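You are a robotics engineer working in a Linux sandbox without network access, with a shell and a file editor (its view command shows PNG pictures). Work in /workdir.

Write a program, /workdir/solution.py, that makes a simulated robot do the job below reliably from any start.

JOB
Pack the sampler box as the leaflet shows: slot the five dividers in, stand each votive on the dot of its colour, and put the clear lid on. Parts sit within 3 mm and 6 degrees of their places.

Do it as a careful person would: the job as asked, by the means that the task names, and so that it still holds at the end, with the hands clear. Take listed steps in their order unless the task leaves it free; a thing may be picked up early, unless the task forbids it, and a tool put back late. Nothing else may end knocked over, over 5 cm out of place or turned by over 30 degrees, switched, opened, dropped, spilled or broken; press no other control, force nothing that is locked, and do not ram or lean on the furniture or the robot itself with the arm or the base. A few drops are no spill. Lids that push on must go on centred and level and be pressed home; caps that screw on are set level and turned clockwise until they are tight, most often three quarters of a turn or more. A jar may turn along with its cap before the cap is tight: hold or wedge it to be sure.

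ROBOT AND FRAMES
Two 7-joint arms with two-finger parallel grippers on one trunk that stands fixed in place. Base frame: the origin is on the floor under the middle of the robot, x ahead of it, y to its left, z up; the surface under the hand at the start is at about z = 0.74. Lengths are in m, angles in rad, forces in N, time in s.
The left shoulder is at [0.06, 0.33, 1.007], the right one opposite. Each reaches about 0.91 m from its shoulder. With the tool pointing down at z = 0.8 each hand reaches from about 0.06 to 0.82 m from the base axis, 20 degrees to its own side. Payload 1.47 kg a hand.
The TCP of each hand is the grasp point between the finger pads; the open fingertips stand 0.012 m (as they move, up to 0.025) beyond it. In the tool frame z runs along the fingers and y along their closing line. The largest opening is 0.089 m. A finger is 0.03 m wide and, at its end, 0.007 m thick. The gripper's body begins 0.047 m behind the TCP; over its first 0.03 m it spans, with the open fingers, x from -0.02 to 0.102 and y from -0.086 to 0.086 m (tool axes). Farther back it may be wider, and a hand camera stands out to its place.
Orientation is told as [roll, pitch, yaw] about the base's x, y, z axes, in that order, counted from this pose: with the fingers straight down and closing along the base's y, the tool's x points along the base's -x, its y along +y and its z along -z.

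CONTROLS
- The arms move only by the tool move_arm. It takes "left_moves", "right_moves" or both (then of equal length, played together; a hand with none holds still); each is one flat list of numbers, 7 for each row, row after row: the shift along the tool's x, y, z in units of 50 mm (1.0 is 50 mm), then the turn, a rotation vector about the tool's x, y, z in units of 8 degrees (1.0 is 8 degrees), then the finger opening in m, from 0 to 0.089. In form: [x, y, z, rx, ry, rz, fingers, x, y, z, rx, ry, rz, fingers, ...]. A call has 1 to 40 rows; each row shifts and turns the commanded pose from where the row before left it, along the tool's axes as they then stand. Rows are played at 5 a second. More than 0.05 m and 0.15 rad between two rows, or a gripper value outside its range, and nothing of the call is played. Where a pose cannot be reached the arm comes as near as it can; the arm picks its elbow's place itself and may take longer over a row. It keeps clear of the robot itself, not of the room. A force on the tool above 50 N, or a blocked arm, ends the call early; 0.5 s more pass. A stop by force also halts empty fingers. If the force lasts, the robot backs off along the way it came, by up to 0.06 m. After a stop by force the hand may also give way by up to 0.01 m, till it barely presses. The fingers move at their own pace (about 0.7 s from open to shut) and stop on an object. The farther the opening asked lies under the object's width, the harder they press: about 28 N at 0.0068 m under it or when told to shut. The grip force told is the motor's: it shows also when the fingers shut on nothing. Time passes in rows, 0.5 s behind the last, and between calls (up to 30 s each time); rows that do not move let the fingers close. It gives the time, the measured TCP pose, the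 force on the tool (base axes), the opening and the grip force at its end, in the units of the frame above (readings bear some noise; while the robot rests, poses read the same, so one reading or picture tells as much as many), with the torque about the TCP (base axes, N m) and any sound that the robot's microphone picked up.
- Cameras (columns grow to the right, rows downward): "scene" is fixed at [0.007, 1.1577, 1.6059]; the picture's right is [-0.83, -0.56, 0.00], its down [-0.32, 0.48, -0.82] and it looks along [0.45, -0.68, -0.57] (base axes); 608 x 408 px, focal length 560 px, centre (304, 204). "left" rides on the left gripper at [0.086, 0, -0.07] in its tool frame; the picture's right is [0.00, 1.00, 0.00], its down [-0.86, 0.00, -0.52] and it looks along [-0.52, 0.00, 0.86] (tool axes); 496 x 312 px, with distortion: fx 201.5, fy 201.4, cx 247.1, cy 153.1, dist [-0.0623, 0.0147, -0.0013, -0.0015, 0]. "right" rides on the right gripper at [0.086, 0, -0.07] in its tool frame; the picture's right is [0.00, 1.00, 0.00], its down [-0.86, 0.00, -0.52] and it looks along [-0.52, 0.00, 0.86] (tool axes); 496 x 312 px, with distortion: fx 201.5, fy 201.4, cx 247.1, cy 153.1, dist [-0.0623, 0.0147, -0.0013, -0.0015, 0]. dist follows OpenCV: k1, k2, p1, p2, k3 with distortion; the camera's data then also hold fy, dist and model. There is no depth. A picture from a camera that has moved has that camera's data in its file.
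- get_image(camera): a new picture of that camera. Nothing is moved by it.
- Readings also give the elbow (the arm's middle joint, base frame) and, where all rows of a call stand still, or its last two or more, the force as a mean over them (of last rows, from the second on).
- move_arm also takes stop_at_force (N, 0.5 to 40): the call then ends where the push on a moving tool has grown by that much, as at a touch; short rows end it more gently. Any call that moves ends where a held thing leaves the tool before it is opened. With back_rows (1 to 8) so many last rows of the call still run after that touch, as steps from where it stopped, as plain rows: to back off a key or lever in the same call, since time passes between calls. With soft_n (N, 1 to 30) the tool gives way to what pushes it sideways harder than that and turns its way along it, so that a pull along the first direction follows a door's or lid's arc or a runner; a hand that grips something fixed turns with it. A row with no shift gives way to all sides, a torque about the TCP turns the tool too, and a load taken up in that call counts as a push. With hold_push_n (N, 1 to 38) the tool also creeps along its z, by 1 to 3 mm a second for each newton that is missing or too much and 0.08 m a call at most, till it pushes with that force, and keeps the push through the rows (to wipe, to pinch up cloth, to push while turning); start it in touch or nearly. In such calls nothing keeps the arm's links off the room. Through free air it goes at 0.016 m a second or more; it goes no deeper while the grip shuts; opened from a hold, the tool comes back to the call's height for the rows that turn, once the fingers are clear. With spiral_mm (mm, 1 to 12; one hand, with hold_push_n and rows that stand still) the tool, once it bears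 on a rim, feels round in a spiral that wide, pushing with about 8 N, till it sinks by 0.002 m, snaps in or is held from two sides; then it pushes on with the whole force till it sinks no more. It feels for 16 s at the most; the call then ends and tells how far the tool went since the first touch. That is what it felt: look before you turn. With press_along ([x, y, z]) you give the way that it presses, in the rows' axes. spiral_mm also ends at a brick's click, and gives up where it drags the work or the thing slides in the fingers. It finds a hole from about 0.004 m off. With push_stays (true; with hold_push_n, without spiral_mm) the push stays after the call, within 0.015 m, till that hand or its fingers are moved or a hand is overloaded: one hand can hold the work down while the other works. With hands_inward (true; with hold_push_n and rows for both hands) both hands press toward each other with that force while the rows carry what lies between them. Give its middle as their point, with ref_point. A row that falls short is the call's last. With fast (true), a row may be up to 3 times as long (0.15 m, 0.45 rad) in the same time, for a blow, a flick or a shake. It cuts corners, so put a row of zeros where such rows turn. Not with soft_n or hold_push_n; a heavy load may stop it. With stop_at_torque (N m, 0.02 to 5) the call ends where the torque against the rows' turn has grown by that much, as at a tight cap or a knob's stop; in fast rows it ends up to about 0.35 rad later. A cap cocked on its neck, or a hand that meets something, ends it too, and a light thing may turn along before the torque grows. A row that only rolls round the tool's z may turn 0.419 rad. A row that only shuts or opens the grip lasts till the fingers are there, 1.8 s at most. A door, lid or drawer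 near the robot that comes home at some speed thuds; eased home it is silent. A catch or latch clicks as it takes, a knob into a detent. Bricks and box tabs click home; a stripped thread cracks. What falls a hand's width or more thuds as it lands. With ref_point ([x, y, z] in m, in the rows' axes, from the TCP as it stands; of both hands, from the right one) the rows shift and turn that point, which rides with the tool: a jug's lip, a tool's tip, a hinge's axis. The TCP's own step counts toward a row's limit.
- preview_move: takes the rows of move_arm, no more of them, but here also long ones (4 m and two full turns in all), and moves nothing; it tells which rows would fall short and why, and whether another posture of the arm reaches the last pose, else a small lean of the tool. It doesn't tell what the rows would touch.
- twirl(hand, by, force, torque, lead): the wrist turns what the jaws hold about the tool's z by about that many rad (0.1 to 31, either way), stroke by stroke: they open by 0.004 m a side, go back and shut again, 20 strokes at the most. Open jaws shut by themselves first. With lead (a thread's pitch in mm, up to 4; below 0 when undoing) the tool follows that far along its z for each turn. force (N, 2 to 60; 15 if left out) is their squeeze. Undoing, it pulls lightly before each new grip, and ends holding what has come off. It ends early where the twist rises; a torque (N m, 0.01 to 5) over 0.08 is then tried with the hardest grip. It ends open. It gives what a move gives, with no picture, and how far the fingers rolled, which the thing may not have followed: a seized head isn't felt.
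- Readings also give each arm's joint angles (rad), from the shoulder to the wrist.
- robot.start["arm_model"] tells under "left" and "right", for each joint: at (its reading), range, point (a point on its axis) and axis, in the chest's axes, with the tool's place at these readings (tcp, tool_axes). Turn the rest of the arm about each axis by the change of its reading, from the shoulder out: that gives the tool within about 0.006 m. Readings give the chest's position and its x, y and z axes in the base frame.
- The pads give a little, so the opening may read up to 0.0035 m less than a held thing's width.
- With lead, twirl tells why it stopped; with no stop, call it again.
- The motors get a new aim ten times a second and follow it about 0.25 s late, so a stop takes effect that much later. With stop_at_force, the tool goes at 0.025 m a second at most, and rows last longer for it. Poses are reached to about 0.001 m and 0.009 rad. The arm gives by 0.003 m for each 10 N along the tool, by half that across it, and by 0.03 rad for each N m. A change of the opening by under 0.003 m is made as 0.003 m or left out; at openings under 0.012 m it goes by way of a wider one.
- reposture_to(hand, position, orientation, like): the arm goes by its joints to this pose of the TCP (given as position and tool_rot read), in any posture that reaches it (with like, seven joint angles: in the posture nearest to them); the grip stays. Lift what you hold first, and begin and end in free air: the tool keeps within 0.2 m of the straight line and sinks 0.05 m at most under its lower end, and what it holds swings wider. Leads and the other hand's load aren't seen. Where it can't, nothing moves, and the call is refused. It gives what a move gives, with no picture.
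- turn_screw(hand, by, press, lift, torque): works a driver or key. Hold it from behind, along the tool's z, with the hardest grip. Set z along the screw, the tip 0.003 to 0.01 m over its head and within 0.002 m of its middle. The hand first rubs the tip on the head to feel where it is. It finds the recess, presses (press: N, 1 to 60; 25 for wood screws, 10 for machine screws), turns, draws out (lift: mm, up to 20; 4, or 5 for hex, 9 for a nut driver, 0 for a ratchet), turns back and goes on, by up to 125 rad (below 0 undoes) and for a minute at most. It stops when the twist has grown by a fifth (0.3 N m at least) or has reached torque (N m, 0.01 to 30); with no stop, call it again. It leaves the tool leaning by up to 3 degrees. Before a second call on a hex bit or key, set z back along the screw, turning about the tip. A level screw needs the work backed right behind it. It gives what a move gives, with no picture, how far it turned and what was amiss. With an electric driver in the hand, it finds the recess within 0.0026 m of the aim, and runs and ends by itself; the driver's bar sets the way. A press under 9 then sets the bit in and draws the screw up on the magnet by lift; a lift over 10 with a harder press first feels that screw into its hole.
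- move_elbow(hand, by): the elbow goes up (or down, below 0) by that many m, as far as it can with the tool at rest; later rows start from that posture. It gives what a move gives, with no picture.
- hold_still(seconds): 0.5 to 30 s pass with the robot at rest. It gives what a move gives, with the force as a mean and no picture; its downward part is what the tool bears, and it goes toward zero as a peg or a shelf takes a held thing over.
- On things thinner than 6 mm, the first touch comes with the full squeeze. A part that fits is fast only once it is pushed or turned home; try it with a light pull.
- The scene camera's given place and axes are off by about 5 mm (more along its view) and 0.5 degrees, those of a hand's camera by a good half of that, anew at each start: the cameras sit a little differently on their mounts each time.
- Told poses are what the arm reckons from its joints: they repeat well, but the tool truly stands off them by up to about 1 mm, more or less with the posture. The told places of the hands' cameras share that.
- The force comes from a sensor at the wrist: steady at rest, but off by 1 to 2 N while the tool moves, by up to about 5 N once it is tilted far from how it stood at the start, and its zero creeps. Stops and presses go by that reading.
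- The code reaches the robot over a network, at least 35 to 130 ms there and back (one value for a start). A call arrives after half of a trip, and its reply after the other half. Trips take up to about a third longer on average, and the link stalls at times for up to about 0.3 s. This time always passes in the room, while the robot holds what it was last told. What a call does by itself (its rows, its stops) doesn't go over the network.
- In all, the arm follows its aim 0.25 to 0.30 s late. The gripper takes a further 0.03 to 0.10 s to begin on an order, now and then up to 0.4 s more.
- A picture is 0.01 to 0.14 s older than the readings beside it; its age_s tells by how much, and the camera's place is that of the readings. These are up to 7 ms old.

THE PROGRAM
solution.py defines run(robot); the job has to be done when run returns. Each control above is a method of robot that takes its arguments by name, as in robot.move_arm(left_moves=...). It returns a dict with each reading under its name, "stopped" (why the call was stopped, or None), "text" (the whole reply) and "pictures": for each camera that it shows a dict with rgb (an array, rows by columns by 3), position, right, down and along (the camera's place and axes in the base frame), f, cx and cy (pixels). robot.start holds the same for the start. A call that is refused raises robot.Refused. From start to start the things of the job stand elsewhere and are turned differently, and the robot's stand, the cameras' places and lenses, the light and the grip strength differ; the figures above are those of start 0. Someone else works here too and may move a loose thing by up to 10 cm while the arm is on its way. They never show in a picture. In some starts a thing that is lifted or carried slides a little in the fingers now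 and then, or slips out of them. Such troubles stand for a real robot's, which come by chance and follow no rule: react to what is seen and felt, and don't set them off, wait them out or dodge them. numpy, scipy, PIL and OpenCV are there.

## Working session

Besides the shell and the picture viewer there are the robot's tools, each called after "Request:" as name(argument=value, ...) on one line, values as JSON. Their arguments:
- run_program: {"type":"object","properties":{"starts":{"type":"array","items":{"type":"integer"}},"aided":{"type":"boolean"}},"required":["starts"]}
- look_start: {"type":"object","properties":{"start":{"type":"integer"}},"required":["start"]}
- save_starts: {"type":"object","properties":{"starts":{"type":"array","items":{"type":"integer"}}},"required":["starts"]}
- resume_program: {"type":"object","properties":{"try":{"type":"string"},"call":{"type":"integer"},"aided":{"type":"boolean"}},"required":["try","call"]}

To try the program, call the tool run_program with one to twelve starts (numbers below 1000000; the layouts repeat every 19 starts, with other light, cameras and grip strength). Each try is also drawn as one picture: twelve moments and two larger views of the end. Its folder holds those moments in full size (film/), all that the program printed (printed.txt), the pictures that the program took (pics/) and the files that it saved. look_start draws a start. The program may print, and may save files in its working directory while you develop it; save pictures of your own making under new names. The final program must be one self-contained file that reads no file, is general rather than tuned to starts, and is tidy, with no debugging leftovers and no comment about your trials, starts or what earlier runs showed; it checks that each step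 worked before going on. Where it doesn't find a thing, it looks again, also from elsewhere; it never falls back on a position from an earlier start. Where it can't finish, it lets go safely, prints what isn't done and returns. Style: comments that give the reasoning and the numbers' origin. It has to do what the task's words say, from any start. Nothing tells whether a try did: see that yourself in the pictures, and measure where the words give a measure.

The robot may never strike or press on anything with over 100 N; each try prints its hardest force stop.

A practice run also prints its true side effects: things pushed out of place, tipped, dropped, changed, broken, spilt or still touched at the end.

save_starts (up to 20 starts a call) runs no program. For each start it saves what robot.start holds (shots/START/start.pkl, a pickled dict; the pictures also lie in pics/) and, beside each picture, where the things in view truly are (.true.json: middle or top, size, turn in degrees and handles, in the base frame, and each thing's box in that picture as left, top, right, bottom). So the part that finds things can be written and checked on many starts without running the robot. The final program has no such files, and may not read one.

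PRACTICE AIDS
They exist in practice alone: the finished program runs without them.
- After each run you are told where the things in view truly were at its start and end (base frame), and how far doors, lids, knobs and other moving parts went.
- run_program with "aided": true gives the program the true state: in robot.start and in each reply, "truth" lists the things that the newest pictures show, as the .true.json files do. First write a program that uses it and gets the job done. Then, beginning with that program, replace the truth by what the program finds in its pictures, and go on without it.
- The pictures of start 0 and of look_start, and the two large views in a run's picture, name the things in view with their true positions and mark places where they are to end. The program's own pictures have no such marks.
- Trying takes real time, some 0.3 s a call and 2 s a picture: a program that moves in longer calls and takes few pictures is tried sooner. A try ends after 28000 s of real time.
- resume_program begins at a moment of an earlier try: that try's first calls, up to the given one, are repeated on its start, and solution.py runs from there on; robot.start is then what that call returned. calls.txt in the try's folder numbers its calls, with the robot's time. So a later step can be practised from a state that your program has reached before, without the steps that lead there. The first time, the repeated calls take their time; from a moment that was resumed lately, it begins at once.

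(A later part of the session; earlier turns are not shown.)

```bash
cd /workdir/dev/parts; cat 50_arm.py 60_scene.py
```

```text
# -------------------------------------------------------------------------- motion
# From the arm's model: the lengths from shoulder to elbow and on to the wrist, the angle
# by which the forearm's axis dips under that second line, and where the wrist's middle
# lies from the TCP. Of the full span of 0.649 m the last 15 mm are left unused, since an
# arm that is almost straight is slow and coarse.
UPPER_ARM, FOREARM, FOREARM_DIP = 0.2977, 0.3512, 0.2225
WRIST_BACK, WRIST_SIDE, ARM_SPAN = 0.247, 0.076, 0.634
# The last joint ends at 3.05 rad, and beyond 2.45 rad the arm swings its elbow out
# to spare it, which could bring the forearm to the wall beside the table.
MOST_TWIST = 2.45
OVER_ALL = BOARD + VOTIVE_HIGH + WICK + 0.010     # what is carried passes above this height
CARRY_HEIGHT = TABLE + 0.135      # the TCP's least height on the way; it also gives a good view


class Load:
    """What a hand holds: its pose or Votive and its corners, both in the tool's frame.

    widths are the openings between which the fingers may come to rest on it.
    """

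    def __init__(self, hold, hull, widths):
        self.hold, self.hull, self.widths = hold, hull, widths
        self.taken_at = None      # the tool's pose when it was taken


class Arm:
    """One arm with its camera.

    The tool's orientation is planned as a lean from the vertical and a twist about
    it. Twist 0 has the camera on the side away from the shoulder, which is the middle
    of the last joint's range; paths never twist through the half turn.
    """

    def __init__(self, robot, side, tint):
        self.robot, self.side, self.tint = robot, side, tint
        start = robot.start
        model = start["arm_model"][side]
        chest = Pose(start["chest position"], np.array(start["chest axes"]).T)
        self.shoulder = chest @ model["point"][0]
        self.first_joint_sense = np.sign(model["axis"][0][2])
        self.last_joint_sense = -np.sign(np.dot(model["axis"][6], model["tool_axes"][2]))
        self.reading = start
        # The commanded pose, from which rows count. The camera's place has less noise
        # than the tool's reading.
        self.aim = camera_pose(start["pictures"][side]) @ TOLD_MOUNT.inverse()
        self.opening = WIDE_OPEN
        self.mount = TOLD_MOUNT
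        self.load = None

    @property
    def pose(self):
        turned = Rotation.from_euler("xyz", self.reading[self.side + "_tool_rot"])
        return Pose(self.reading[self.side + "_position"], turned.as_matrix() @ TOOL_DOWN)

    @property
    def width(self):
        return self.reading[self.side + "_grip_width"]

    @property
    def joints(self):
        return self.reading[self.side + "_joint angles"]

    def bearing(self, point):
        return np.arctan2(point[1] - self.shoulder[1], point[0] - self.shoulder[0])

    def posed(self, point, twist=0.0, lean=0.0):
        """The tool at a point with this twist, leaning away from the shoulder."""
        bearing = self.bearing(point)
        return Pose(point, turn(lean * heading(bearing - np.pi / 2))
                    @ turn_z(bearing + np.pi + twist) @ TOOL_DOWN)

    def posture(self, pose):
        """With the elbow up: the span from shoulder to wrist, the wrist's bend, the twist."""
        along = pose.R[:, 2]
        flange = forearm = pose.p - WRIST_BACK * along - self.shoulder
        for _ in range(4):
            side = unit(forearm - along * (forearm @ along))
            wrist = flange - WRIST_SIDE * side
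            span, out = np.linalg.norm(wrist), unit(wrist)
            dip = FOREARM_DIP + np.arccos(np.clip(
                (span ** 2 + FOREARM ** 2 - UPPER_ARM ** 2) / (2 * span * FOREARM), -1, 1))
            forearm = np.cos(dip) * out - np.sin(dip) * unit(UP - out * out[2])
        twist = np.arctan2(np.cross(pose.R[:, 0], side) @ along, pose.R[:, 0] @ side)
        return span, np.arccos(np.clip(forearm @ along, -1, 1)) * np.sign(side @ out), twist

    def reaches(self, pose):
        # A wrist that is nearly straight swings wildly for a small turn of the tool.
        span, bend, twist = self.posture(pose)
        return 0.22 < span < ARM_SPAN and bend > 0.35 and abs(twist) < MOST_TWIST

    def path(self, start, goal, step, turn_step):
        """Poses along a straight line, with the twist kept within the last joint's range."""
        twist0, twist1 = self.posture(start)[2], self.posture(goal)[2]
        lean0, lean1 = (Rotation.from_matrix(turn_between(-UP, pose.R[:, 2])).as_rotvec()
                        for pose in (start, goal))
        joint = self.last_joint_sense * self.joints[6]
        if start is self.aim:
            twist0 = joint + wrap(twist0 - joint)
        yaw0, yaw1 = (Pose(R=turn(-lean) @ pose.R).yaw for pose, lean in ((start, lean0), (goal, lean1)))
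        swing = twist1 - twist0 + wrap(yaw1 - yaw0 - twist1 + twist0)
        size = max(np.linalg.norm(goal.p - start.p) / step,
                   (abs(swing) + np.linalg.norm(lean1 - lean0)) / turn_step)
        # Starting and ending at half speed keeps the load from jerking in the fingers.
        pace = np.r_[0.5, np.ones(int(size)), 0.5] if size > 0.5 else np.ones(1)
        return [Pose(start.p + share * (goal.p - start.p),
                     turn(lean0 + share * (lean1 - lean0)) @ turn_z(yaw0 + share * swing)
                     @ turn_z(np.pi) @ TOOL_DOWN)
                for share in np.cumsum(pace) / pace.sum()]

    def play(self, poses, **options):
        """Send the poses as rows. Gives the reason if the call was stopped."""
        for first in range(0, len(poses), 40):
            rows = []
            for pose in poses[first:first + 40]:
                step = self.aim.step_to(pose)
                rows += [*step[:3] / 0.05, *step[3:] / np.radians(8), self.opening]
                self.aim = pose
            self.reading = self.robot.move_arm(**{self.side + "_moves": [float(v) for v in rows]}, **options)
            miss = self.aim.step_to(self.pose)
            if (self.reading["stopped"] or np.linalg.norm(miss[:3]) > 0.004
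                    or np.linalg.norm(miss[3:]) > 0.03):
                self.aim = self.pose  # as the robot itself does after a stop
                return self.reading["stopped"] or "fell short"
            # The pose is reached in steps of 1 mm, so only part of a miss is a true offset.
            self.aim = self.aim.nudged(0.3 * miss)
        return None

    def move(self, *goals, step=0.04, turn_step=0.14):
        """Go through free air by way of these poses and come to rest."""
        poses = [self.aim]
        for goal in goals:
            poses += self.path(poses[-1], goal, step, turn_step)
        stopped = self.play(poses[1:] + poses[-1:])
        if stopped:
            raise (Trouble if self.reading["stopped"] else FellShort)(f"the {self.side} arm: {stopped}")

    def reposture(self, goal):
        """Go by the joints to a high pose, into the plain posture with the elbow up.

        Left to itself the elbow drifts, and the first joint may then run into its end.
        """
        like = [self.first_joint_sense * self.bearing(goal.p), 0.2, 0.0, 1.7, 0.0, 1.2,
                self.last_joint_sense * self.posture(goal)[2]]
        try:
            self.reading = self.robot.reposture_to(
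                hand=self.side, position=goal.p.tolist(), like=[float(q) for q in like],
                orientation=Rotation.from_matrix(goal.R @ TOOL_DOWN).as_euler("xyz").tolist())
        except self.robot.Refused:
            return self.move(goal)
        self.aim = self.pose if self.reading["stopped"] else goal

    def lifted(self, pose):
        """The pose raised till the gripper and its load pass over everything on the table."""
        corners = [gripper_corners(self.opening)] + ([self.load.hull] if self.load else [])
        lowest = (pose @ np.concatenate(corners))[:, 2].min()
        return pose.shifted(UP * max(0.0, CARRY_HEIGHT - pose.p[2], OVER_ALL - lowest))

    def feel(self, goal, force, step=0.005):
        """Go slowly toward the goal. True if something was met on the way."""
        stopped = self.play(self.path(self.aim, goal, step, 0.03), stop_at_force=force)
        if stopped and "as was asked" not in stopped:
            raise Trouble(f"the {self.side} arm: {stopped}")
        return bool(stopped)

    def grip(self, opening):
        self.opening = opening
        self.play([self.aim] * 2)
        return self.width

    def check_load(self):
        if self.width < self.load.widths[0]:
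            raise Trouble("the part slipped out of the fingers")

    def look(self):
        picture = self.robot.get_image(camera=self.side)["pictures"][self.side]
        tool = camera_pose(picture) @ TOLD_MOUNT.inverse()
        return View(picture, tool, self.mount, self.width, self.tint)

    def viewpoint(self, target, distance, twist, lean=0.0, slant=0.35):
        """A pose that shows the target, slant rad from the tool's z toward the fingers.

        The fingers hide what lies beyond 0.65 rad. The tool leans more if it has to.
        """
        for extra in np.arange(0, 0.9, 0.05):
            axes = self.posed(target, twist, lean + extra).R
            ray = axes @ [-np.sin(slant), 0, np.cos(slant)]
            pose = Pose(target - distance * ray - axes @ self.mount.p, axes)
            if pose.p[2] < CARRY_HEIGHT:
                pose = pose.shifted(ray * (CARRY_HEIGHT - pose.p[2]) / ray[2])
            if self.reaches(pose):
                return pose
        return None


def table_tint(picture):
    """The camera's colour cast, from the grey table, which fills much of the picture."""
    pixels = np.asarray(picture["rgb"], float)[:200].reshape(-1, 3)
    brightest, darkest = pixels.max(1), pixels.min(1)
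    grey = np.median(pixels[(darkest > 0.75 * brightest) & (brightest > 90) & (brightest < 245)], axis=0)
    return grey / grey.mean()


# ------------------------------------------------------------ what is where: the scene
# Where to aim a wide view (x, y, twist) when something is sought. Together they cover
# the table from two or three sides; the first three show where the votives are laid out.
STATIONS = {"left": [(0.62, 0.22, 1.57), (0.62, 0.33, 0.0), (0.62, 0.40, -1.57), (0.42, 0.25, 0.0),
                     (0.45, 0.05, 1.0), (0.80, 0.50, 0.0), (0.45, 0.55, -1.0)],
            "right": [(0.58, -0.03, 1.57), (0.62, -0.27, -1.57), (0.62, -0.30, 0.0), (0.42, -0.15, 0.0),
                      (0.62, -0.40, 1.57), (0.45, -0.45, 1.0)]}
PARKING = {"left": ([0.33, 0.45, 1.02], -0.8), "right": ([0.30, -0.36, 1.02], 0.8)}
WHOLE_TABLE = ([0.22, -0.62], [1.0, 0.76])


class Scene:
    """Keeps track of the things on the table, and moves the arms about among them."""

    def __init__(self, robot):
        self.left, self.right = self.arms = [
            Arm(robot, side, table_tint(robot.start["pictures"][side])) for side in ("left", "right")]
        self.working = None       # the arm that is not parked
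        self.box = self.lid = self.leaflet = None
        self.dividers = []        # (pose, length) of those not yet in the box
        self.votives = []         # those not yet on their dots
        self.slotted = set()
        self.filled = {}          # cell index: its votive, in the box's frame

    # ---- getting about
    def obstacles(self, but=None):
        clouds = [votive.cloud() for votive in self.votives + self.packed() if votive is not but]
        clouds += [block_cloud(pose, [-length / 2, -0.002, -DIVIDER_HIGH], [length / 2, 0.002, 0.0])
                   for pose, length in self.dividers if pose is not but]
        if self.box:
            clouds.append(block_cloud(self.box, [*-BASE_HALF, TABLE], [*BASE_HALF, RIM]))
        if self.lid and self.lid is not but:
            clouds.append(block_cloud(self.lid, [*-BASE_HALF, -LID_HIGH], [*BASE_HALF, 0.0]))
        if self.leaflet:
            clouds.append(leaflet_cloud(self.leaflet))
        return np.concatenate([np.zeros((0, 3)), *clouds])

    def packed(self):
        return [votive.moved(self.box) for votive in self.filled.values()]

    def park(self, arm):
        goal = arm.posed(*PARKING[arm.side])
        self.travel(arm, goal)
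        arm.reposture(goal)

    def use(self, arm):
        """Only one arm is over the table at a time."""
        if self.working not in (arm, None):
            self.park(self.working)
        elif abs(arm.joints[2]) > 0.9 and not arm.load:       # the elbow has drifted
            self.park(arm)
        self.working = arm
        return arm

    def travel(self, arm, goal):
        """Up, across and down to the goal. The hand turns only well short of the leaflet."""
        if np.linalg.norm((goal.p - arm.aim.p)[:2]) < 0.015 and np.linalg.norm(arm.aim.step_to(goal)[3:]) < 0.15:
            return arm.move(goal)
        ends = [arm.lifted(arm.aim), arm.lifted(goal)]
        limit = self.leaflet.p[0] - 0.12 if self.leaflet else np.inf
        drawn_back = [pose.shifted([min(limit - pose.p[0], 0.0), 0, 0]) for pose in ends]
        arm.move(ends[0], *drawn_back, ends[1], goal)

    def view_of(self, arm, target, distance, twist):
        """A picture of the target from about this side, or None if the arm can't get there."""
        if not arm.load:
            arm.opening = WIDE_OPEN
        room = Room(self.obstacles(), BOARD, arm.opening)
        for change in (0.0, 0.4, -0.4, 0.8, -0.8):
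            pose = arm.viewpoint(np.array(target, float), distance, twist + change)
            if pose and room.gap(arm.lifted(pose)) >= Room.PLENTY:
                with contextlib.suppress(FellShort):      # a picture from nearby does as well
                    self.travel(self.use(arm), arm.lifted(pose))
                return arm.look()
        return None

    def nearer_arms(self, point):
        return sorted(self.arms, key=lambda arm: np.linalg.norm(point - arm.shoulder))

    def close_views(self, target, distance, twists):
        """Pictures of the target from these sides, one at a time."""
        arms = self.nearer_arms(target)
        arm = self.working if self.working and self.working.reaches(self.working.posed(target)) else arms[0]
        return filter(None, (self.view_of(arm, target, distance, twist) for twist in twists))

    def wide_views(self, arms):
        """Pictures from all stations of these arms, one at a time."""
        for arm in arms:
            yield from filter(None, (self.view_of(arm, [x, y, TABLE], 0.37, twist)
                                     for x, y, twist in STATIONS[arm.side]))

    # ---- the box
    def calibrate(self, arm):
        """Find the empty box, and measure the camera's mount on it from four sides."""
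        views = [view for view in itertools.islice(self.wide_views([arm]), 1)]
        self.box = search_box(views[0]) or self.box or self.seek_box()
        for twist, distance in ((2.0, 0.24), (0.7, 0.26), (-0.7, 0.20), (-1.9, 0.24)):
            views += filter(None, [self.view_of(arm, self.box @ (FLOOR * UP), distance, twist)])
        mount, box, fit = fit_mount(views, TOLD_MOUNT, self.box)
        D('mount', arm.side, np.round(fit.x[3:] * 1e3, 1), P(box), F(fit))
        if fit.support < 0.85 or len(views) < 4:
            self.box = None
            raise Trouble("the pictures of the box don't agree")
        arm.mount, self.box = mount, box
        self.leaflet = self.leaflet or find_leaflet(views)

    def see_box(self, view, hidden=(), guess=None):
        """Measure the box in this view, which the hulls hidden partly cover. True if it shows."""
        guess = guess or self.box
        cover = [votive.hull() for votive in self.votives] + [*hidden]
        box, fit = fit_box(view.without(cover), guess, self.filled, self.slotted)
        D('box', P(box), F(fit))
        if fit.support < 0.6 or fit.count < 25:
            return False
        self.box = box
        return True

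    def seek_box(self):
        for view in self.wide_views([self.working] + [arm for arm in self.arms if arm is not self.working]):
            box = search_box(view, self.filled)
            if box and self.box and abs(wrap(box.yaw - self.box.yaw)) > np.pi / 2 and not self.filled:
                box = box @ Pose(R=turn_z(np.pi))
            if box and self.see_box(view, guess=box):
                return self.box
        raise Trouble("the box is nowhere to be seen")

    def find_box(self, view, hidden=()):
        """Measure the box, which may have been moved since it was last seen."""
        before = self.box
        if not self.see_box(view, hidden):
            box = search_box(view.without(hidden), self.filled)
            if box and abs(wrap(box.yaw - before.yaw)) > np.pi / 2:
                box = box @ Pose(R=turn_z(np.pi))
            if not (box and self.see_box(view, hidden, box)):
                self.seek_box()
                raise Trouble("the box had to be sought")
        if np.linalg.norm(self.box.p - before.p) > 0.008:
            raise Trouble("the box has been moved")

    def in_box(self, point, margin=0.0):
        return self.box and np.all(np.abs(self.box.inverse() @ point)[:2] < BASE_HALF + margin)

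    # ---- the dividers and the lid
    def note_dividers(self, view, near):
        found = [(*fit_divider([view], pose, length, [0.003, 0.003, 1e-6, 1e-6, 1e-6, 0.03]), length)
                 for pose, length in search_dividers(view, near) if not self.in_box(pose.p)]
        for pose, fit, length in found:
            D('divider', length, P(pose), F(fit))
            if fit.support > 0.82:
                self.dividers = [old for old in self.dividers if np.linalg.norm(old[0].p - pose.p) > 0.02]
                self.dividers.append((pose, length))

    def find_divider(self, length):
        """Of the loose dividers of this length, the one farthest from the lid."""
        def looks():
            for wide in self.wide_views([self.right, self.left]):
                near = wide.on_level(wide.centre, BOARD)
                hints = [pose.p for pose, _ in search_dividers(wide, near) if not self.in_box(pose.p)]
                if hints:
                    middle = np.median(hints, axis=0)
                    yield from ((view, middle) for view in self.close_views(middle, 0.28, (-1.57, 1.57)))

        search = looks()
        while not any(size == length for _, size in self.dividers):
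            look = next(search, None)
            if look is None:
                raise Trouble("no divider of the next length is to be seen")
            self.note_dividers(*look)
        return min((pose for pose, size in self.dividers if size == length), key=lambda pose: pose.p[0])

    def measure_lid(self, near):
        """Look at the lid from two sides, and from two more if its outline is not clear."""
        views = []
        for view in self.close_views(near.p, 0.21, (-1.3, 1.3, 0.0, -2.2)):
            views = views[-1:] + [view]
            hints = knob_hints(view, Chart(near.p - 0.13, near.p + 0.13, 0.002), near.p[2])
            if len(views) == 2 and hints:
                lid, fit = search_lid(views, min(hints, key=lambda hint: np.linalg.norm(hint.p - near.p)))
                D('lid', P(lid), F(fit))
                if fit.support > 0.5:
                    return lid
        return None

    def find_lid(self):
        def hints():
            yield from filter(None, [self.lid])
            for view in self.wide_views([self.right, self.left]):
                places = knob_hints(view, Chart(*WHOLE_TABLE, 0.002), BOARD + LID_HIGH)
                yield from [hint for hint in places if self.is_free_place(hint.p)][:2]

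        self.lid = next(filter(None, map(self.measure_lid, hints())), None)
        if not self.lid:
            raise Trouble("the lid is nowhere to be seen")

    # ---- the votives
    def is_free_place(self, point):
        """Neither in the box nor on the leaflet, both of which bear coloured prints."""
        behind, across, _ = self.leaflet.inverse() @ point if self.leaflet else (-1, 0, 0)
        return not self.in_box(point) and not (behind > 0.01 and abs(across) < LEAFLET_WIDE / 2)

    def note_votives(self, view, chart):
        """Bring the list of loose votives up to date in the part of the table that is charted."""
        hints = [hint for hint in votive_hints(view, chart) if self.is_free_place(hint.middle)]
        kept = []
        for votive in self.votives + hints:
            if any(np.linalg.norm((votive.middle - other.middle)[:2]) < 0.028 for other in kept):
                continue
            clear = in_front(view, votive, self.votives + hints + self.packed())
            if not chart.holds(votive.middle) or np.mean(clear.sees(clear.project(votive.hull()))) < 0.6:
                kept.append(votive)
                continue
            hinted = any(hint.colour == votive.colour and np.linalg.norm((hint.middle - votive.middle)[:2]) < 0.02
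                         for hint in hints)
            fitted, fit = fit_votive([clear], votive, STANDING if votive.upright else KNOWN_TILT)
            fitted.sure = fit.support > 0.72 and np.linalg.norm(view.camera.p - fitted.middle) < 0.28
            D('votive', V(fitted), F(fit), 'hinted' * hinted, 'old' * (votive in self.votives))
            if fit.support > 0.55 and (fitted.sure or not votive.sure):
                kept.append(fitted)
            elif hinted or fit.support > 0.55:
                votive.sure &= fit.support > 0.4
                kept.append(votive)
        self.votives = kept

    def votive_near(self, colour, place, within):
        near = [votive for votive in self.votives
                if votive.colour == colour and np.linalg.norm((votive.middle - place)[:2]) < within]
        return min(near, key=lambda votive: np.linalg.norm(votive.middle - place), default=None)

    def inspect(self, votive):
        """Look closely at a votive; if it doesn't stand, from more sides. Forget it if it is none."""
        views = []
        for view in self.close_views(votive.middle, 0.19, (0.0, -1.2, 1.2)):
            self.note_votives(view, Chart(votive.middle - 0.14, votive.middle + 0.14, 0.0025))
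            votive = self.votive_near(votive.colour, votive.middle, 0.03) or votive
            if votive.sure and votive.upright:
                return
            views.append(in_front(view, votive, self.votives + self.packed()))
        self.votives = [other for other in self.votives if other is not votive]
        if views:
            votive, fit = fit_any_votive(views, votive)
            D('inspected', V(votive), F(fit))
            if fit.support > 0.55:
                votive.sure = True
                self.votives.append(votive)

    def find_votive(self, colour, goal):
        """A votive of this colour that has been seen closely; the one nearest to the goal."""
        search = self.wide_views([self.left, self.right])
        for _ in range(40):
            votive = self.votive_near(colour, goal, np.inf)
            if votive and votive.sure:
                return votive
            if votive:
                self.inspect(votive)
                continue
            view = next(search, None)
            if view is None:
                break
            self.note_votives(view, Chart(*WHOLE_TABLE, 0.0025))
        raise Trouble(f"no {colour} votive is to be seen")

    def bare_spots(self, arm):
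        """Places on the bare table before the box and the board, which both arms reach."""
        middle = np.array([0.40, 0.14, TABLE])
        view = self.view_of(arm, middle, 0.33, 0.0)
        chart = Chart(middle - [0.09, 0.2, 0], middle + [0.15, 0.26, 0], 0.0025)
        self.note_votives(view, chart)
        pixels = view.project(chart.points(TABLE))
        grey = view.sees(pixels) & (view.sample(view.saturation, pixels) < 0.2) & (view.sample(view.value, pixels) > 0.2)
        room = ndimage.distance_transform_edt(np.pad(grey, 1))[1:-1, 1:-1] * chart.step
        spots = chart.points(TABLE)[::12, ::12][room[::12, ::12] > 0.04]
        cloud = self.obstacles()[:, :2]
        gaps = [min(np.linalg.norm(cloud - spot[:2], axis=1).min(), 0.1) for spot in spots]
        order = np.argsort([0.2 * np.linalg.norm(spot - middle) - gap for spot, gap in zip(spots, gaps)])
        return [spots[i] for i in order if gaps[i] > 0.045]
```

```bash
cd /workdir/dev/parts; cat 70_job.py; cat ../dbg.py ../util.py ../lg.sh ../r.sh ../t3.py
```

```text
# ------------------------------------------------------------------------- the job
def pinch(tilt, depth):
    """The place and the axis, in the tool's frame, of something round held between the pads.

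    The pads' middle, 9 mm behind the tips, lies on the axis, depth under the top. The
    thing is tilted about the closing line; above 0 the camera is on the upper side.
    """
    axis = np.array([np.sin(tilt), 0.0, -np.cos(tilt)])
    return (tip_reach(2 * VOTIVE_RADIUS) - 0.009) * UP + depth * axis, axis


def pinch_depth(tilt, reach):
    """The depth for pinch at which the fingers' lowest corner is reach under the top."""
    return reach - 0.009 * np.cos(tilt) - 0.015 * abs(np.sin(tilt))


def votive_hold(colour, tilt, depth):
    top, axis = pinch(tilt, depth)
    return Votive(colour, top - axis * VOTIVE_HIGH / 2, axis)


def way_out(tool):
    """The direction nearest to straight up in which the open fingers pass what is between them."""
    return unit(UP - tool.R[:, 1] * tool.R[2, 1])


# A packed votive stands 22 mm above the dividers, so the fingers may cover 17 mm of it.
BOX_REACH = 0.017
# Between packed votives the fingers have room to open by 3 mm a side only.
NARROW, ROOMY = 2 * VOTIVE_RADIUS + 0.006, 2 * VOTIVE_RADIUS + 0.012
LEAST_GAP = 0.0018                # the arm reaches a pose to about 1 mm


class Job(Scene):
    """The steps. Each may be begun anew after a Trouble, with or without a load in the hand."""

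    def __init__(self, robot):
        super().__init__(robot)
        self.spots = []
        self.closed = False

    @property
    def carrier(self):
        return next((arm for arm in self.arms if arm.load), None)

    # ---- taking and letting go
    def take(self, arm, grasp, load, clear_at):
        """From just over the grasp: go down, shut the fingers, check the width and lift."""
        out = way_out(grasp)
        arm.move(grasp.shifted(out * clear_at))
        arm.feel(grasp, 5)
        short_by = arm.pose.inverse() @ grasp.p
        if np.linalg.norm(short_by) > 0.003:
            raise Trouble("the fingers met something on the way down")
        opening = arm.opening
        if not load.widths[0] < arm.grip(0.0) < load.widths[1]:
            arm.grip(opening)
            raise Trouble("the fingers did not find the part")
        load.hold = load.hold.shifted(short_by * [1, 0, 1])       # the fingers centre it along y
        arm.load, load.taken_at = load, arm.aim
        arm.move(grasp.shifted(out * (clear_at + 0.015)), step=0.012)
        arm.check_load()

    def let_go(self, arm, opening, rise):
        arm.grip(opening)
        arm.load = None
        arm.move(arm.aim.shifted(way_out(arm.aim) * rise), step=0.02)

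    def recover(self):
        """Back out upward, with the load if it is still there."""
        arm = self.working
        if arm.load and arm.grip(0.0) < arm.load.widths[0]:
            arm.load = None
            D('LOST', P(arm.pose))
        out = way_out(arm.aim)
        arm.move(arm.aim.shifted(out * (arm.lifted(arm.aim).p[2] - arm.aim.p[2]) / out[2]), step=0.015)

    # ---- the dividers
    def take_divider(self, index):
        length = SLOTS[index][2]
        divider = self.find_divider(length)
        # It is held in the middle. Tilted by 9 degrees, the camera stands 10 mm short of a short
        # divider's end and sees it as one sharp edge; of a long one it sees a notch from above.
        top, axis = pinch(0.16, pinch_depth(0.16, 0.015))
        hold = Pose(top, axes_along(axis, (1.0, 0.0, 0.0)))

        def grasp_at(pose):
            return min((pose @ Pose(R=turn_z(half)) @ hold.inverse() for half in (0, np.pi)),
                       key=lambda tool: abs(arm.posture(tool)[2] + 0.3))

        arm = self.use(self.nearer_arms(divider.p)[0])
        arm.opening = 0.008       # the lid stands 18 mm from the nearest divider
        self.travel(arm, grasp_at(divider).shifted(0.05 * UP) @ Pose([(length - SHORT) / 2, 0.0, 0.0]))
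        self.dividers = [item for item in self.dividers if item[0] is not divider]
        divider, fit = measure_divider(arm.look(), divider, length, [0.003, 0.003, 1e-4, 1e-6, 1e-6, 0.03])
        D('rack', P(divider), F(fit))
        if fit.support < 0.7:
            self.dividers = []
            raise Trouble("the divider is no longer where it was")
        self.take(arm, grasp_at(divider), Load(hold, divider_hull(hold, length), (0.0012, 0.005)), 0.045)

    def insert_divider(self, index):
        arm, length = self.use(self.carrier), SLOTS[index][2]
        hold = arm.load.hold

        def slot():
            poses = [slot_pose(self.box, index) @ Pose(R=turn_z(half)) for half in (0, np.pi)]
            return min(poses, key=lambda pose: cost(pose @ hold.inverse()))

        def cost(tool):
            return abs(arm.posture(tool)[2]) + 10 * (not arm.reaches(tool)) - (tool.R[:, 0] @ arm.aim.R[:, 0] > 0.99)

        self.travel(arm, (slot() @ hold.inverse()).shifted(UP * (DIVIDER_HIGH + 0.014)))
        for look in range(6):
            arm.check_load()
            view = arm.look()
            held, fit = fit_divider([view], view.tool @ arm.load.hold, length, [0.001, 0.001, 0.0003, 1e-6, 0.003, 0.01])
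            hold = view.tool.inverse() @ held
            self.find_box(view, [divider_hull(held, length)])
            ends = slot().inverse() @ (held @ np.array([[-length / 2, 0, 0], [length / 2, 0, 0]]))
            D('held', P(hold), F(fit), 'rel', P(slot().inverse() @ held))
            # The grooves' funnels catch 1.3 mm to either side, and less lengthwise.
            if look and abs(ends[:, 0].mean()) < 0.0006 and np.abs(ends[:, 1]).max() < 0.0009:
                break
            arm.move((slot() @ hold.inverse()).shifted(UP * (DIVIDER_HIGH + 0.007)))
        seat = slot() @ hold.inverse()
        arm.feel(arm.aim.at_height(seat.p[2] - 0.002), 6, 0.003)
        arm.check_load()
        D('inserted', P(slot().inverse() @ arm.pose @ hold), arm.reading[arm.side + '_force'], arm.reading[arm.side + '_wrist_torque'])
        if arm.pose.p[2] - seat.p[2] > 0.008:
            raise Trouble("the divider did not go home")
        self.let_go(arm, 0.016, 0.05)

    def divider_is_in(self, index):
        """Seen from the side, a divider that stands proud or askew misses its model."""
        arm, slot = self.working, slot_pose(self.box, index)
        across = wrap(arm.posture(Pose(slot.p, slot.R @ TOOL_DOWN))[2] + np.pi / 2, np.pi)
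        view = self.view_of(arm, slot.p, 0.2, across)
        self.find_box(view, [divider_hull(slot, SLOTS[index][2])])
        slot = slot_pose(self.box, index)
        pose, fit = fit_divider([view], slot, SLOTS[index][2], [0.001, 0.0004, 0.002, 1e-6, 0.02, 0.003])
        D('seat', P(slot.inverse() @ pose), F(fit))
        return fit.support > 0.6 and np.linalg.norm(pose.p - slot.p) < 0.0025

    def slot_divider(self, index):
        if not self.carrier:
            self.take_divider(index)
        self.insert_divider(index)
        if not self.divider_is_in(index):
            D("NOT SEEN IN SLOT")
        self.slotted.add(index)

    # ---- the votives
    def best_pose(self, arm, hold, votive, room):
        """(gap, pose): the roomiest pose in reach at which the held votive is this one."""
        best, in_tool = (-np.inf, -np.inf, None), hold.frame.inverse()
        for spin in np.radians(np.arange(0, 360, 3)):
            tool = votive.frame @ Pose(R=turn_z(spin)) @ in_tool
            if tool.R[2, 2] > -0.3 or abs(tool.R[2, 1]) > 0.5:
                continue
            if arm.reaches(tool) and arm.reaches(tool.shifted(0.085 * way_out(tool))):
                gap = room.gap(tool)
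                turning = np.linalg.norm(arm.aim.step_to(tool)[3:]) + abs(arm.posture(tool)[2])
                merit = min(gap, 0.007) - 0.0002 * turning - 0.004 * abs(tool.R[2, 1])
                best = max(best, (merit, gap, tool), key=lambda item: item[0])
        return best[1:]

    def on_dot(self, index):
        return Votive(CELLS[index][1], cell_point(self.box, index, FLOOR + VOTIVE_HIGH / 2))

    def room_at(self, votive, opening):
        lowest = votive.hull()[:, 2].min()
        return Room(self.obstacles(but=votive), TABLE if lowest < TABLE + 0.004 else BOARD, opening)

    def set_down_poses(self, arm, hold, lying):
        """(votive, tool) for setting the held votive down on the bare table."""
        axes = ring(8) if lying else [UP]
        for spot, axis in itertools.product(self.spots[:6], axes):
            votive = Votive(hold.colour, spot + UP * (VOTIVE_RADIUS - 0.0008 if lying else VOTIVE_HIGH / 2), axis)
            gap, tool = self.best_pose(arm, hold, votive, self.room_at(votive, ROOMY))
            if gap > 0.004:
                yield votive, tool

    def plan_grasp(self, votive, index):
        """(arm, hold): a grasp that also fits in the box, else one for a stop on the table."""
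        at_start = self.room_at(votive, NARROW if self.in_box(votive.middle) else ROOMY)
        in_box = Room(self.obstacles(but=votive), BOARD, NARROW)
        arms = sorted(self.arms, key=lambda arm: arm is not self.working)
        plans = []
        for tilt, arm in itertools.product(np.radians([0, 10, 20, -10]), arms):
            hold = votive_hold(votive.colour, tilt, pinch_depth(tilt, BOX_REACH))
            gap = self.best_pose(arm, hold, votive, at_start)[0]
            if gap > LEAST_GAP:
                gap = min(gap, self.best_pose(arm, hold, self.on_dot(index), in_box)[0])
            plans.append((min(gap, 0.0035) - 0.002 * abs(tilt) - 0.0006 * (arm is not self.working), gap, arm, hold))
        plans = [plan for plan in plans if plan[1] > LEAST_GAP]
        if plans:
            return max(plans, key=lambda plan: plan[0])[2:]
        self.spots = self.bare_spots(self.nearer_arms(votive.middle)[0])
        for arm, tilt, depth in itertools.product(arms, np.radians(np.arange(-40, 150, 10)),
                                                  [0.010] if votive.upright else [0.022, 0.012, 0.034, 0.043]):
            hold = votive_hold(votive.colour, tilt, depth)
            gap = self.best_pose(arm, hold, votive, at_start)[0]
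            if gap > LEAST_GAP:
                plans.append((min(gap, 0.006) - 0.002 * abs(tilt), arm, hold))
        plans.sort(key=lambda plan: -plan[0])
        for lying in (False, True):
            for _, arm, hold in plans:
                if next(self.set_down_poses(arm, hold, lying), None):
                    return arm, hold
        raise Trouble(f"the {votive.colour} votive can't be taken where it is")

    def take_votive(self, index):
        votive = self.find_votive(CELLS[index][1], self.on_dot(index).middle)
        arm, hold = self.plan_grasp(votive, index)
        self.use(arm).opening = NARROW if self.in_box(votive.middle) else ROOMY
        gap, grasp = self.best_pose(arm, hold, votive, self.room_at(votive, arm.opening))
        D('plan', arm.side, V(votive), 'hold', V(hold), 'gap %.1f' % (gap * 1e3))
        self.travel(arm, grasp.shifted(0.085 * way_out(grasp)))
        view = arm.look()
        self.note_votives(view, Chart(votive.middle - 0.14, votive.middle + 0.14, 0.0025))
        votive = self.votive_near(votive.colour, votive.middle, 0.008)
        if not (votive and votive.sure):
            raise Trouble("the votive is no longer where it was")
        votive.sure = False       # if the grasp fails, it has to be looked at anew
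        seen = votive
        # One picture tells the height to about 2 mm, which is enough to tell what it stands on.
        rise = min([FLOOR] if self.in_box(votive.middle) else [TABLE, BOARD],
                   key=lambda z: abs(z - votive.foot[2])) - votive.foot[2]
        D('near', V(votive), 'rise %.1f' % (rise * 1e3))
        if votive.upright and abs(rise) < 0.003:
            clear = in_front(view, votive, self.votives + self.packed())
            votive = Votive(votive.colour, fit_votive([clear], votive.shifted(rise * UP), KNOWN_LEVEL, 0.003)[0].middle)
        gap, grasp = self.best_pose(arm, hold, votive, self.room_at(seen, arm.opening))
        if gap < LEAST_GAP / 2:
            raise Trouble("there is no longer room round the votive")
        self.travel(arm, grasp.shifted(0.085 * way_out(grasp)))
        self.take(arm, grasp, Load(hold, hold.hull(), (0.031, 0.041)), 0.045)
        self.votives.remove(seen)

    def see_held_votive(self, arm):
        """A picture, and the votive in the tool's frame. Its depth hardly shows in the picture."""
        arm.check_load()
        view = arm.look()
        as_taken = arm.load.hold.moved(view.tool)
        held, fit = fit_votive([view], as_taken, KNOWN_LEVEL, 0.005)
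        D('held', V(held.moved(view.tool.inverse())), F(fit))
        if fit.support < 0.65:    # it may have slid or turned between the pads
            slid, better = fit_votive([view], as_taken, [0.004, 0.004, 0.003, 0.15, 0.15], 0.008)
            D('slid', V(slid.moved(view.tool.inverse())), F(better))
            if better.support > fit.support + 0.2:
                held = slid
        return view, held.moved(view.tool.inverse())

    def lower(self, arm, tool):
        """Set the load down, with the tool at about this pose."""
        touched = arm.feel(tool.shifted(-0.004 * UP), 4)
        arm.check_load()
        D('lowered', touched, P(tool.inverse() @ arm.pose), arm.reading[arm.side + '_force'])
        if arm.pose.p[2] - tool.p[2] > 0.012:
            raise Trouble("the votive met something on the way down")

    def set_votive_in(self, index):
        """True if the held votive could be stood in its cell."""
        arm = self.use(self.carrier)
        hold = arm.load.hold
        for look in range(3):
            gap, tool = self.best_pose(arm, hold, self.on_dot(index), Room(self.obstacles(), BOARD, NARROW))
            D('place gap %.1f' % (gap * 1e3))
            if gap < LEAST_GAP * 0.7:
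                return False
            self.travel(arm, tool.shifted(UP * (OVER_ALL - FLOOR)))
            if look < 2:
                view, hold = self.see_held_votive(arm)
                self.find_box(view, [hold.moved(view.tool).hull()])
        self.lower(arm, tool)
        self.let_go(arm, NARROW, 0.085)
        self.votives.append(self.on_dot(index))
        view = arm.look()
        self.find_box(view)
        self.check_votive([view], index, self.votives.pop(), 0.0018)
        return True

    def set_votive_aside(self):
        arm = self.use(self.carrier)
        _, hold = self.see_held_votive(arm)
        self.spots = self.spots or self.bare_spots(arm)
        choices = itertools.chain(*(self.set_down_poses(arm, hold, lying) for lying in (False, True)))
        votive, tool = next(choices, (None, None))
        if not votive:
            raise Trouble("there is no place to set the votive down")
        D('aside', V(votive))
        self.travel(arm, arm.lifted(tool))
        _, hold = self.see_held_votive(arm)
        tool = self.best_pose(arm, hold, votive, self.room_at(votive, ROOMY))[1] or tool
        self.travel(arm, tool.shifted(0.03 * UP))
        self.lower(arm, tool)
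        self.let_go(arm, ROOMY, 0.06)
        self.votives.append(votive)
        self.spots = []

    def check_votive(self, views, index, guess, tolerance):
        """Count the cell as filled if its votive stands on the dot, else the votive as loose."""
        self.filled.pop(index, None)
        votive, fit = fit_top([in_front(view, guess, self.votives) for view in views], guess)
        off = np.linalg.norm(votive.middle - self.on_dot(index).middle)
        D('check', index, V(votive.moved(self.box.inverse())), F(fit), 'off %.1f' % (off * 1e3))
        votive.sure = fit.support > 0.55
        if votive.sure and off < tolerance:
            self.filled[index] = votive.moved(self.box.inverse())
        else:
            self.votives.append(votive)

    def review_box(self):
        """Measure all packed votives again, from two sides."""
        views = []
        for view in self.close_views(self.box @ (FLOOR * UP), 0.25, (-1.2, 1.2)):
            self.find_box(view)
            views.append(view)
        for index, votive in list(self.filled.items()):
            self.check_votive(views, index, votive.moved(self.box), 0.0023)

    def stand_votive(self, index):
        # A far or toppled votive is first set down on the table and taken anew.
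        for _ in range(6):
            if not self.carrier:
                self.take_votive(index)
            if not self.set_votive_in(index):
                self.set_votive_aside()
            if index in self.filled:
                return
        raise Trouble("the votive does not come to stand on its dot")

    # ---- the lid
    def take_lid(self):
        self.find_lid()
        room = Room(self.obstacles(but=self.lid), self.lid.p[2], 0.04)
        plans = []
        for arm, tilt, spin in itertools.product(self.arms, np.radians([0, 8, 16]), np.radians(np.arange(0, 360, 10))):
            top, axis = pinch(tilt, pinch_depth(tilt, 0.019))
            hold = Pose(top - KNOB_HIGH * axis, axes_along(axis) @ turn_z(spin))
            grasp, seat = self.lid @ hold.inverse(), self.lid_seat(arm, hold) @ hold.inverse()
            if all(arm.reaches(pose) and arm.reaches(pose.shifted(0.08 * UP)) and room.gap(pose) > 0.003
                   for pose in (grasp, seat)):
                cost = 10 * tilt + abs(np.cos(spin)) + 0.3 * sum(abs(arm.posture(pose)[2]) for pose in (grasp, seat))
                plans.append((cost, arm, hold))
        if not plans:
            raise Trouble("the lid is out of reach")
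        _, arm, hold = min(plans, key=lambda plan: plan[0])
        self.use(arm).opening = 0.04
        self.travel(arm, (self.lid @ hold.inverse()).shifted(0.07 * UP))
        lid, fit = fit_lid([arm.look()], self.lid, [0.003, 0.003, 0.0005, 1e-6, 1e-6, 0.02], (4, 3, 2))
        D('lid before', P(lid), F(fit), 'hold', P(hold))
        if fit.support < 0.45:
            raise Trouble("the lid is no longer where it was")
        self.lid = None
        self.take(arm, lid @ hold.inverse(), Load(hold, lid_hull(hold), (0.018, 0.028)), 0.03)

    def lid_seat(self, arm, hold):
        def cost(lid):
            tool = lid @ hold.inverse()
            return abs(arm.posture(tool)[2]) + 10 * (not arm.reaches(tool)) - (tool.R[:, 0] @ arm.aim.R[:, 0] > 0.99)

        return min((self.box @ flat_pose(0, 0, half, LEDGE + LID_HIGH) for half in (0, np.pi)), key=cost)

    def put_lid_on(self):
        if not self.carrier:
            self.take_lid()
        arm = self.use(self.carrier)
        hold = arm.load.hold
        self.travel(arm, (self.lid_seat(arm, hold) @ hold.inverse()).shifted(UP * (OVER_ALL - LEDGE)))
        for look in range(7):
            arm.check_load()
            view = arm.look()
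            # Between the pads the knob can only slide and turn in their plane, or spin.
            held, fit = fit_lid([view], view.tool @ arm.load.hold, [0.001, 0.0001, 0.0005, 0.001, 0.005, 0.01],
                                pivot=view.tool @ Pose(pinch(0.0, 0.0)[0]))
            hold = view.tool.inverse() @ held
            self.find_box(view)
            seat = self.lid_seat(arm, hold)
            corners = lid_hull(seat.inverse() @ held) - lid_hull(Pose())
            D('held lid', P(hold), F(fit), 'rel', P(seat.inverse() @ held))
            if look and np.abs(corners[::2, :2]).max() < 0.0008:
                break
            arm.move((seat @ hold.inverse()).shifted(UP * (RIM - LEDGE + 0.005)), step=0.012)
        seat = seat @ hold.inverse()
        arm.feel(arm.aim.at_height(seat.p[2] - 0.006), 12, 0.003)
        D('lid down', P(seat.inverse() @ arm.pose), arm.reading[arm.side + '_force'], arm.reading[arm.side + '_wrist_torque'])
        if arm.pose.p[2] - seat.p[2] > 0.003:
            raise Trouble("the lid did not go down over the rim")
        self.let_go(arm, 0.04, 0.07)
        view = arm.look()
        lid, fit = fit_lid([view], self.lid_seat(arm, Pose()), [0.002, 0.002, 0.002, 0.02, 0.02, 0.02])
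        D('lid on', P(self.box.inverse() @ lid), F(fit))
        self.closed = True

    # ---- all in order
    def attempt(self, step, *arguments):
        for _ in range(6):
            try:
                return step(*arguments)
            except Trouble as trouble:
                print(f"{step.__name__}{list(arguments) if arguments and isinstance(arguments[0], int) else ''}: {trouble}")
                self.recover()
        raise Trouble("too many tries")

    def survey(self):
        for view in itertools.islice(self.wide_views([self.left]), 3):
            self.note_votives(view, Chart(*WHOLE_TABLE, 0.0025))

    def work(self):
        for arm in self.arms:
            arm.reposture(arm.posed(*PARKING[arm.side]))
        self.attempt(self.calibrate, self.left)
        self.attempt(self.survey)
        self.attempt(self.calibrate, self.right)
        for index in range(len(SLOTS)):
            self.attempt(self.slot_divider, index)
        for _ in range(4):
            for index in range(len(CELLS)):
                if index not in self.filled:
                    self.attempt(self.stand_votive, index)
            self.attempt(self.review_box)
            if len(self.filled) == len(CELLS):
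                break
        else:
            raise Trouble("the votives don't stay on their dots")
        self.attempt(self.put_lid_on)


def run(robot):
    job = Job(robot)
    try:
        job.work()
    except Trouble as trouble:
        print("not finished:", trouble)
    job.park(job.working)


# ---- DEBUG
import pickle as _pk, time as _time, builtins as _bi
_LOG=[]
_OUT=open('dbg.txt','w')
def D(*a): _bi.print(*a,file=_OUT,flush=True)
def print(*a): D('PRINT',*a); _bi.print(*a)
_LAST={}
class _Spy:
    def __init__(s,r): s._r=r
    def __getattr__(s,n): return getattr(s._r,n)
    def get_image(s,**k):
        r=s._r.get_image(**k); _LAST['r']=r; return r
_look=Arm.look
def _dlook(self,*a,**k):
    v=_look(self,*a,**k)
    import inspect
    tag='/'.join(f.function for f in inspect.stack()[1:4])
    pic=_LAST['r']['pictures'][self.side]
    _LOG.append(dict(tag=tag,side=self.side,rgb=v.rgb.astype(np.uint8),cam={k:pic[k] for k in ('f','fy','cx','cy','dist') if k in pic},tool=(v.tool.p,v.tool.R),mount=(self.mount.p,self.mount.R),width=self.width,tint=self.tint,t=self.reading['time_s'],truth=_LAST['r'].get('truth')))
    D('  [pic %d %s %s t=%.0f cpu=%.0f]'%(len(_LOG)-1,self.side,tag,self.reading['time_s'],_time.process_time()))
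    return v
Arm.look=_dlook
_play=Arm.play
def _dplay(self,poses,**o):
    s=_play(self,poses,**o); r=self.reading
    m=poses[-1].step_to(self.pose)
    D('  mv %s n=%d t=%.1f p=%s miss=%s %s F=%s w=%.4f/%.0f el=%s q=%s %s %s'%(self.side[0],len(poses),r['time_s'],np.round(self.pose.p*1e3,1).tolist(),np.round(m[:3]*1e3,1).tolist(),np.round(np.degrees(m[3:]),1).tolist(),r[self.side+'_force'],self.width,r[self.side+'_grip_force'],np.round(r[self.side+'_elbow'],2).tolist(),np.round(r[self.side+'_joint angles'],1).tolist(),(s or '')[:150],[l for l in r['text'].split('\n') if 'sound' in l or 'heard' in l] or ''))
    return s
Arm.play=_dplay
def P(pose): return '(%.1f %.1f %.1f | %.2f %.2f %.2f)'%(*pose.p*1e3,*np.degrees(Rotation.from_matrix(pose.R).as_euler('xyz')))
def F(fit): return 'sup %.2f n %d doubt %s'%(fit.support,fit.count,np.round(fit.doubt*1e3,2).tolist())
def V(v): return '%s(%.1f %.1f %.1f | %.2f %.2f %.2f)%s'%(v.colour,*v.middle*1e3,*v.axis,'!'*bool(v.sure))
_run=run
def run(robot):
    t=_time.process_time()
    try: _run(_Spy(robot))
    except Exception:
        import traceback; D(traceback.format_exc()); _bi.print(traceback.format_exc()[-400:])
    finally:
        _pk.dump(_LOG,open('log.pkl','wb')); D('cpu',_time.process_time()-t)
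import sys,glob,pickle,json; sys.path.insert(0,'/workdir/dev')
from lib import *
from tile import tile
np.set_printoptions(suppress=True,linewidth=200,precision=4)
CAM=dict(f=201.5,fy=201.4,cx=247.1,cy=153.1,dist=[-0.0623,0.0147,-0.0013,-0.0015,0])
def rundir(run): return sorted(glob.glob(f'/workdir/runs/{run}*'))[0]
def load(run): return pickle.load(open(rundir(run)+'/log.pkl','rb'))
def mk(l,mount=None): return View(dict(l.get('cam',CAM),rgb=l['rgb']),Pose(*l['tool']),Pose(*l['mount']) if mount is None else mount,l['width'],l['tint'])
def P(pose): return '(%.1f %.1f %.1f | %.2f %.2f %.2f)'%(*pose.p*1e3,*np.degrees(Rotation.from_matrix(pose.R).as_euler('xyz')))
def F(fit): return 'sup %.2f n %d doubt %s'%(fit.support,fit.count,np.round(fit.doubt*1e3,2).tolist())
def bgr(v,s=1): return cv2.resize(np.clip(v.rgb,0,255).astype(np.uint8)[...,::-1],None,fx=s,fy=s,interpolation=cv2.INTER_CUBIC)
def dots(im,v,pts,s,col=(0,0,255),r=1):
    for u in v.project(np.asarray(pts).reshape(-1,3)): cv2.circle(im,tuple(np.clip(np.round((u+.5)*s-.5),-999,9999).astype(int).tolist()),r,col,-1)
    return im
def ortho(v,frame,w,h,res):
    a,b=np.meshgrid((np.arange(int(w/res))+.5)*res-w/2,(np.arange(int(h/res))+.5)*res-h/2)
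    return np.clip(v.sample(v.rgb,v.project(frame@np.dstack([a,-b,0*a])),cv2.INTER_CUBIC),0,255).astype(np.uint8)[...,::-1].copy()
NOM=Pose([0.0863,0,-0.0698],Rotation.from_euler('zyx',[90,-31.15,0],degrees=True).as_matrix())
def old(l,m):
    cam=camera_pose(l['pic']); return View(l['pic'],cam@NOM.inverse(),NOM.nudged(m),0.089,np.ones(3))
def loads(n,pre=('009','010','011')):
    for p in pre:
        g=glob.glob(f'/workdir/runs/{p}_start{n}/log.pkl')
        if g: return pickle.load(open(g[0],'rb'))
def V(v): return '%s(%.1f %.1f %.1f | %.2f %.2f %.2f)%s'%(v.colour,*v.middle*1e3,*v.axis,'!'*bool(v.sure))
import lib
lib.P,lib.F,lib.V=P,F,V
lib.D=lambda *a:None
def loadr(run,n): return pickle.load(open(f'/workdir/runs/{run}_start{n}/log.pkl','rb'))
#!/bin/bash
# lg.sh run start [from-regex]: the filtered debug log
grep -v '  mv\|\[pic\|^votive\|^divider\|^box\|^place' /workdir/runs/$1_start$2/dbg.txt | sed -n "/${3:-.}/,\$p" | sed 's/doubt \[[^]]*\]//' | cut -c1-${W:-150}
#!/bin/bash
# run a scratch script given on stdin inside dev/
cd /workdir/dev; cat > _s$$.py; OMP_NUM_THREADS=1 OPENBLAS_NUM_THREADS=1 python3 _s$$.py "$@"; rm -f _s$$.py
from util import *
def tv(l): return [Votive('x',t['centre']) for t in l['truth'] if t['name']=='votive']
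def tbox(L):
    for l in L[::-1]:
        for t in l['truth']:
            if 'box' in t['name']: return flat_pose(*t['centre'][:2],np.radians(t['yaw']%180))
```

```bash
cd /workdir/dev; ls ../runs | tail -8; W=170 ./lg.sh 017 6 '^lid' | head -50; grep -n 'fell short' ../runs/017_start6/dbg.txt | cut -c1-260 | tail -8
```

```text
016_start3
016_start8
017_start0
017_start1
017_start2
017_start4
017_start5
017_start6
lid (778.8 -228.0 798.1 | 0.00 -0.00 89.95) sup 0.80 n 549 
lid before (778.6 -228.6 797.9 | -0.00 -0.00 90.01) sup 0.75 n 290  hold (-2.3 0.0 31.9 | -172.04 -0.80 -84.29)
held lid (-3.0 -0.0 32.3 | -171.95 -0.78 -84.56) sup 0.76 n 223  rel (2.6 0.0 54.8 | 0.07 -0.04 0.56)
held lid (-3.1 0.3 32.0 | -172.46 -0.94 -84.58) sup 0.71 n 207  rel (0.5 0.7 19.3 | -0.48 0.09 0.01)
PRINT put_lid_on: the right arm: fell short
PRINT not finished: the right arm: fell short
cpu 64.258802971
694:  mv r n=10 t=741.0 p=[625.4, 35.5, 842.0] miss=[2.0, -0.0, -6.2] [0.2, 0.0, 0.0] F=[-2.6, -2.1, 6.5] w=0.0236/26 el=[0.25, -0.2, 1.19] q=[0.6, 0.7, 0.0, 1.4, -0.1, 0.9, 0.6] fell short 
695:PRINT put_lid_on: the right arm: fell short
697:  mv r n=6 t=743.9 p=[624.2, 35.3, 890.7] miss=[-2.1, -0.1, 6.2] [-0.2, -0.2, 0.0] F=[0.2, 0.0, -1.9] w=0.0236/26 el=[0.25, -0.2, 1.2] q=[0.6, 0.7, 0.0, 1.3, -0.1, 1.0, 0.6] fell short 
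698:PRINT not finished: the right arm: fell short
```

```bash
cd /workdir/dev; grep -n 'put_lid_on' ../runs/017_start0/dbg.txt | head -12 | cut -c1-150;  grep -n 'put_lid_on' ../runs/017_start6/dbg.txt | head -8 | cut -c1-150; grep -n 'put_lid_on' ../runs/017_start4/dbg.txt | head -8 | cut -c1-150
```

```text
750:  [pic 114 right take_lid/put_lid_on/attempt t=796 cpu=83]
757:  [pic 115 right put_lid_on/attempt/work t=807 cpu=83]
785:PRINT put_lid_on: the box had to be sought
789:  [pic 127 right put_lid_on/attempt/work t=873 cpu=91]
798:PRINT put_lid_on: the box had to be sought
802:  [pic 131 right put_lid_on/attempt/work t=898 cpu=94]
811:PRINT put_lid_on: the box had to be sought
815:  [pic 135 right put_lid_on/attempt/work t=922 cpu=97]
824:PRINT put_lid_on: the box had to be sought
828:  [pic 139 right put_lid_on/attempt/work t=947 cpu=100]
837:PRINT put_lid_on: the box had to be sought
841:  [pic 143 right put_lid_on/attempt/work t=971 cpu=102]
679:  [pic 104 right take_lid/put_lid_on/attempt t=724 cpu=63]
686:  [pic 105 right put_lid_on/attempt/work t=735 cpu=63]
690:  [pic 106 right put_lid_on/attempt/work t=737 cpu=64]
695:PRINT put_lid_on: the right arm: fell short
660:  [pic 99 right take_lid/put_lid_on/attempt t=730 cpu=67]
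667:  [pic 100 right put_lid_on/attempt/work t=742 cpu=68]
671:  [pic 101 right put_lid_on/attempt/work t=744 cpu=68]
675:  [pic 102 right put_lid_on/attempt/work t=746 cpu=68]
679:  [pic 103 right put_lid_on/attempt/work t=747 cpu=69]
686:  [pic 104 right put_lid_on/attempt/work t=754 cpu=69]
```

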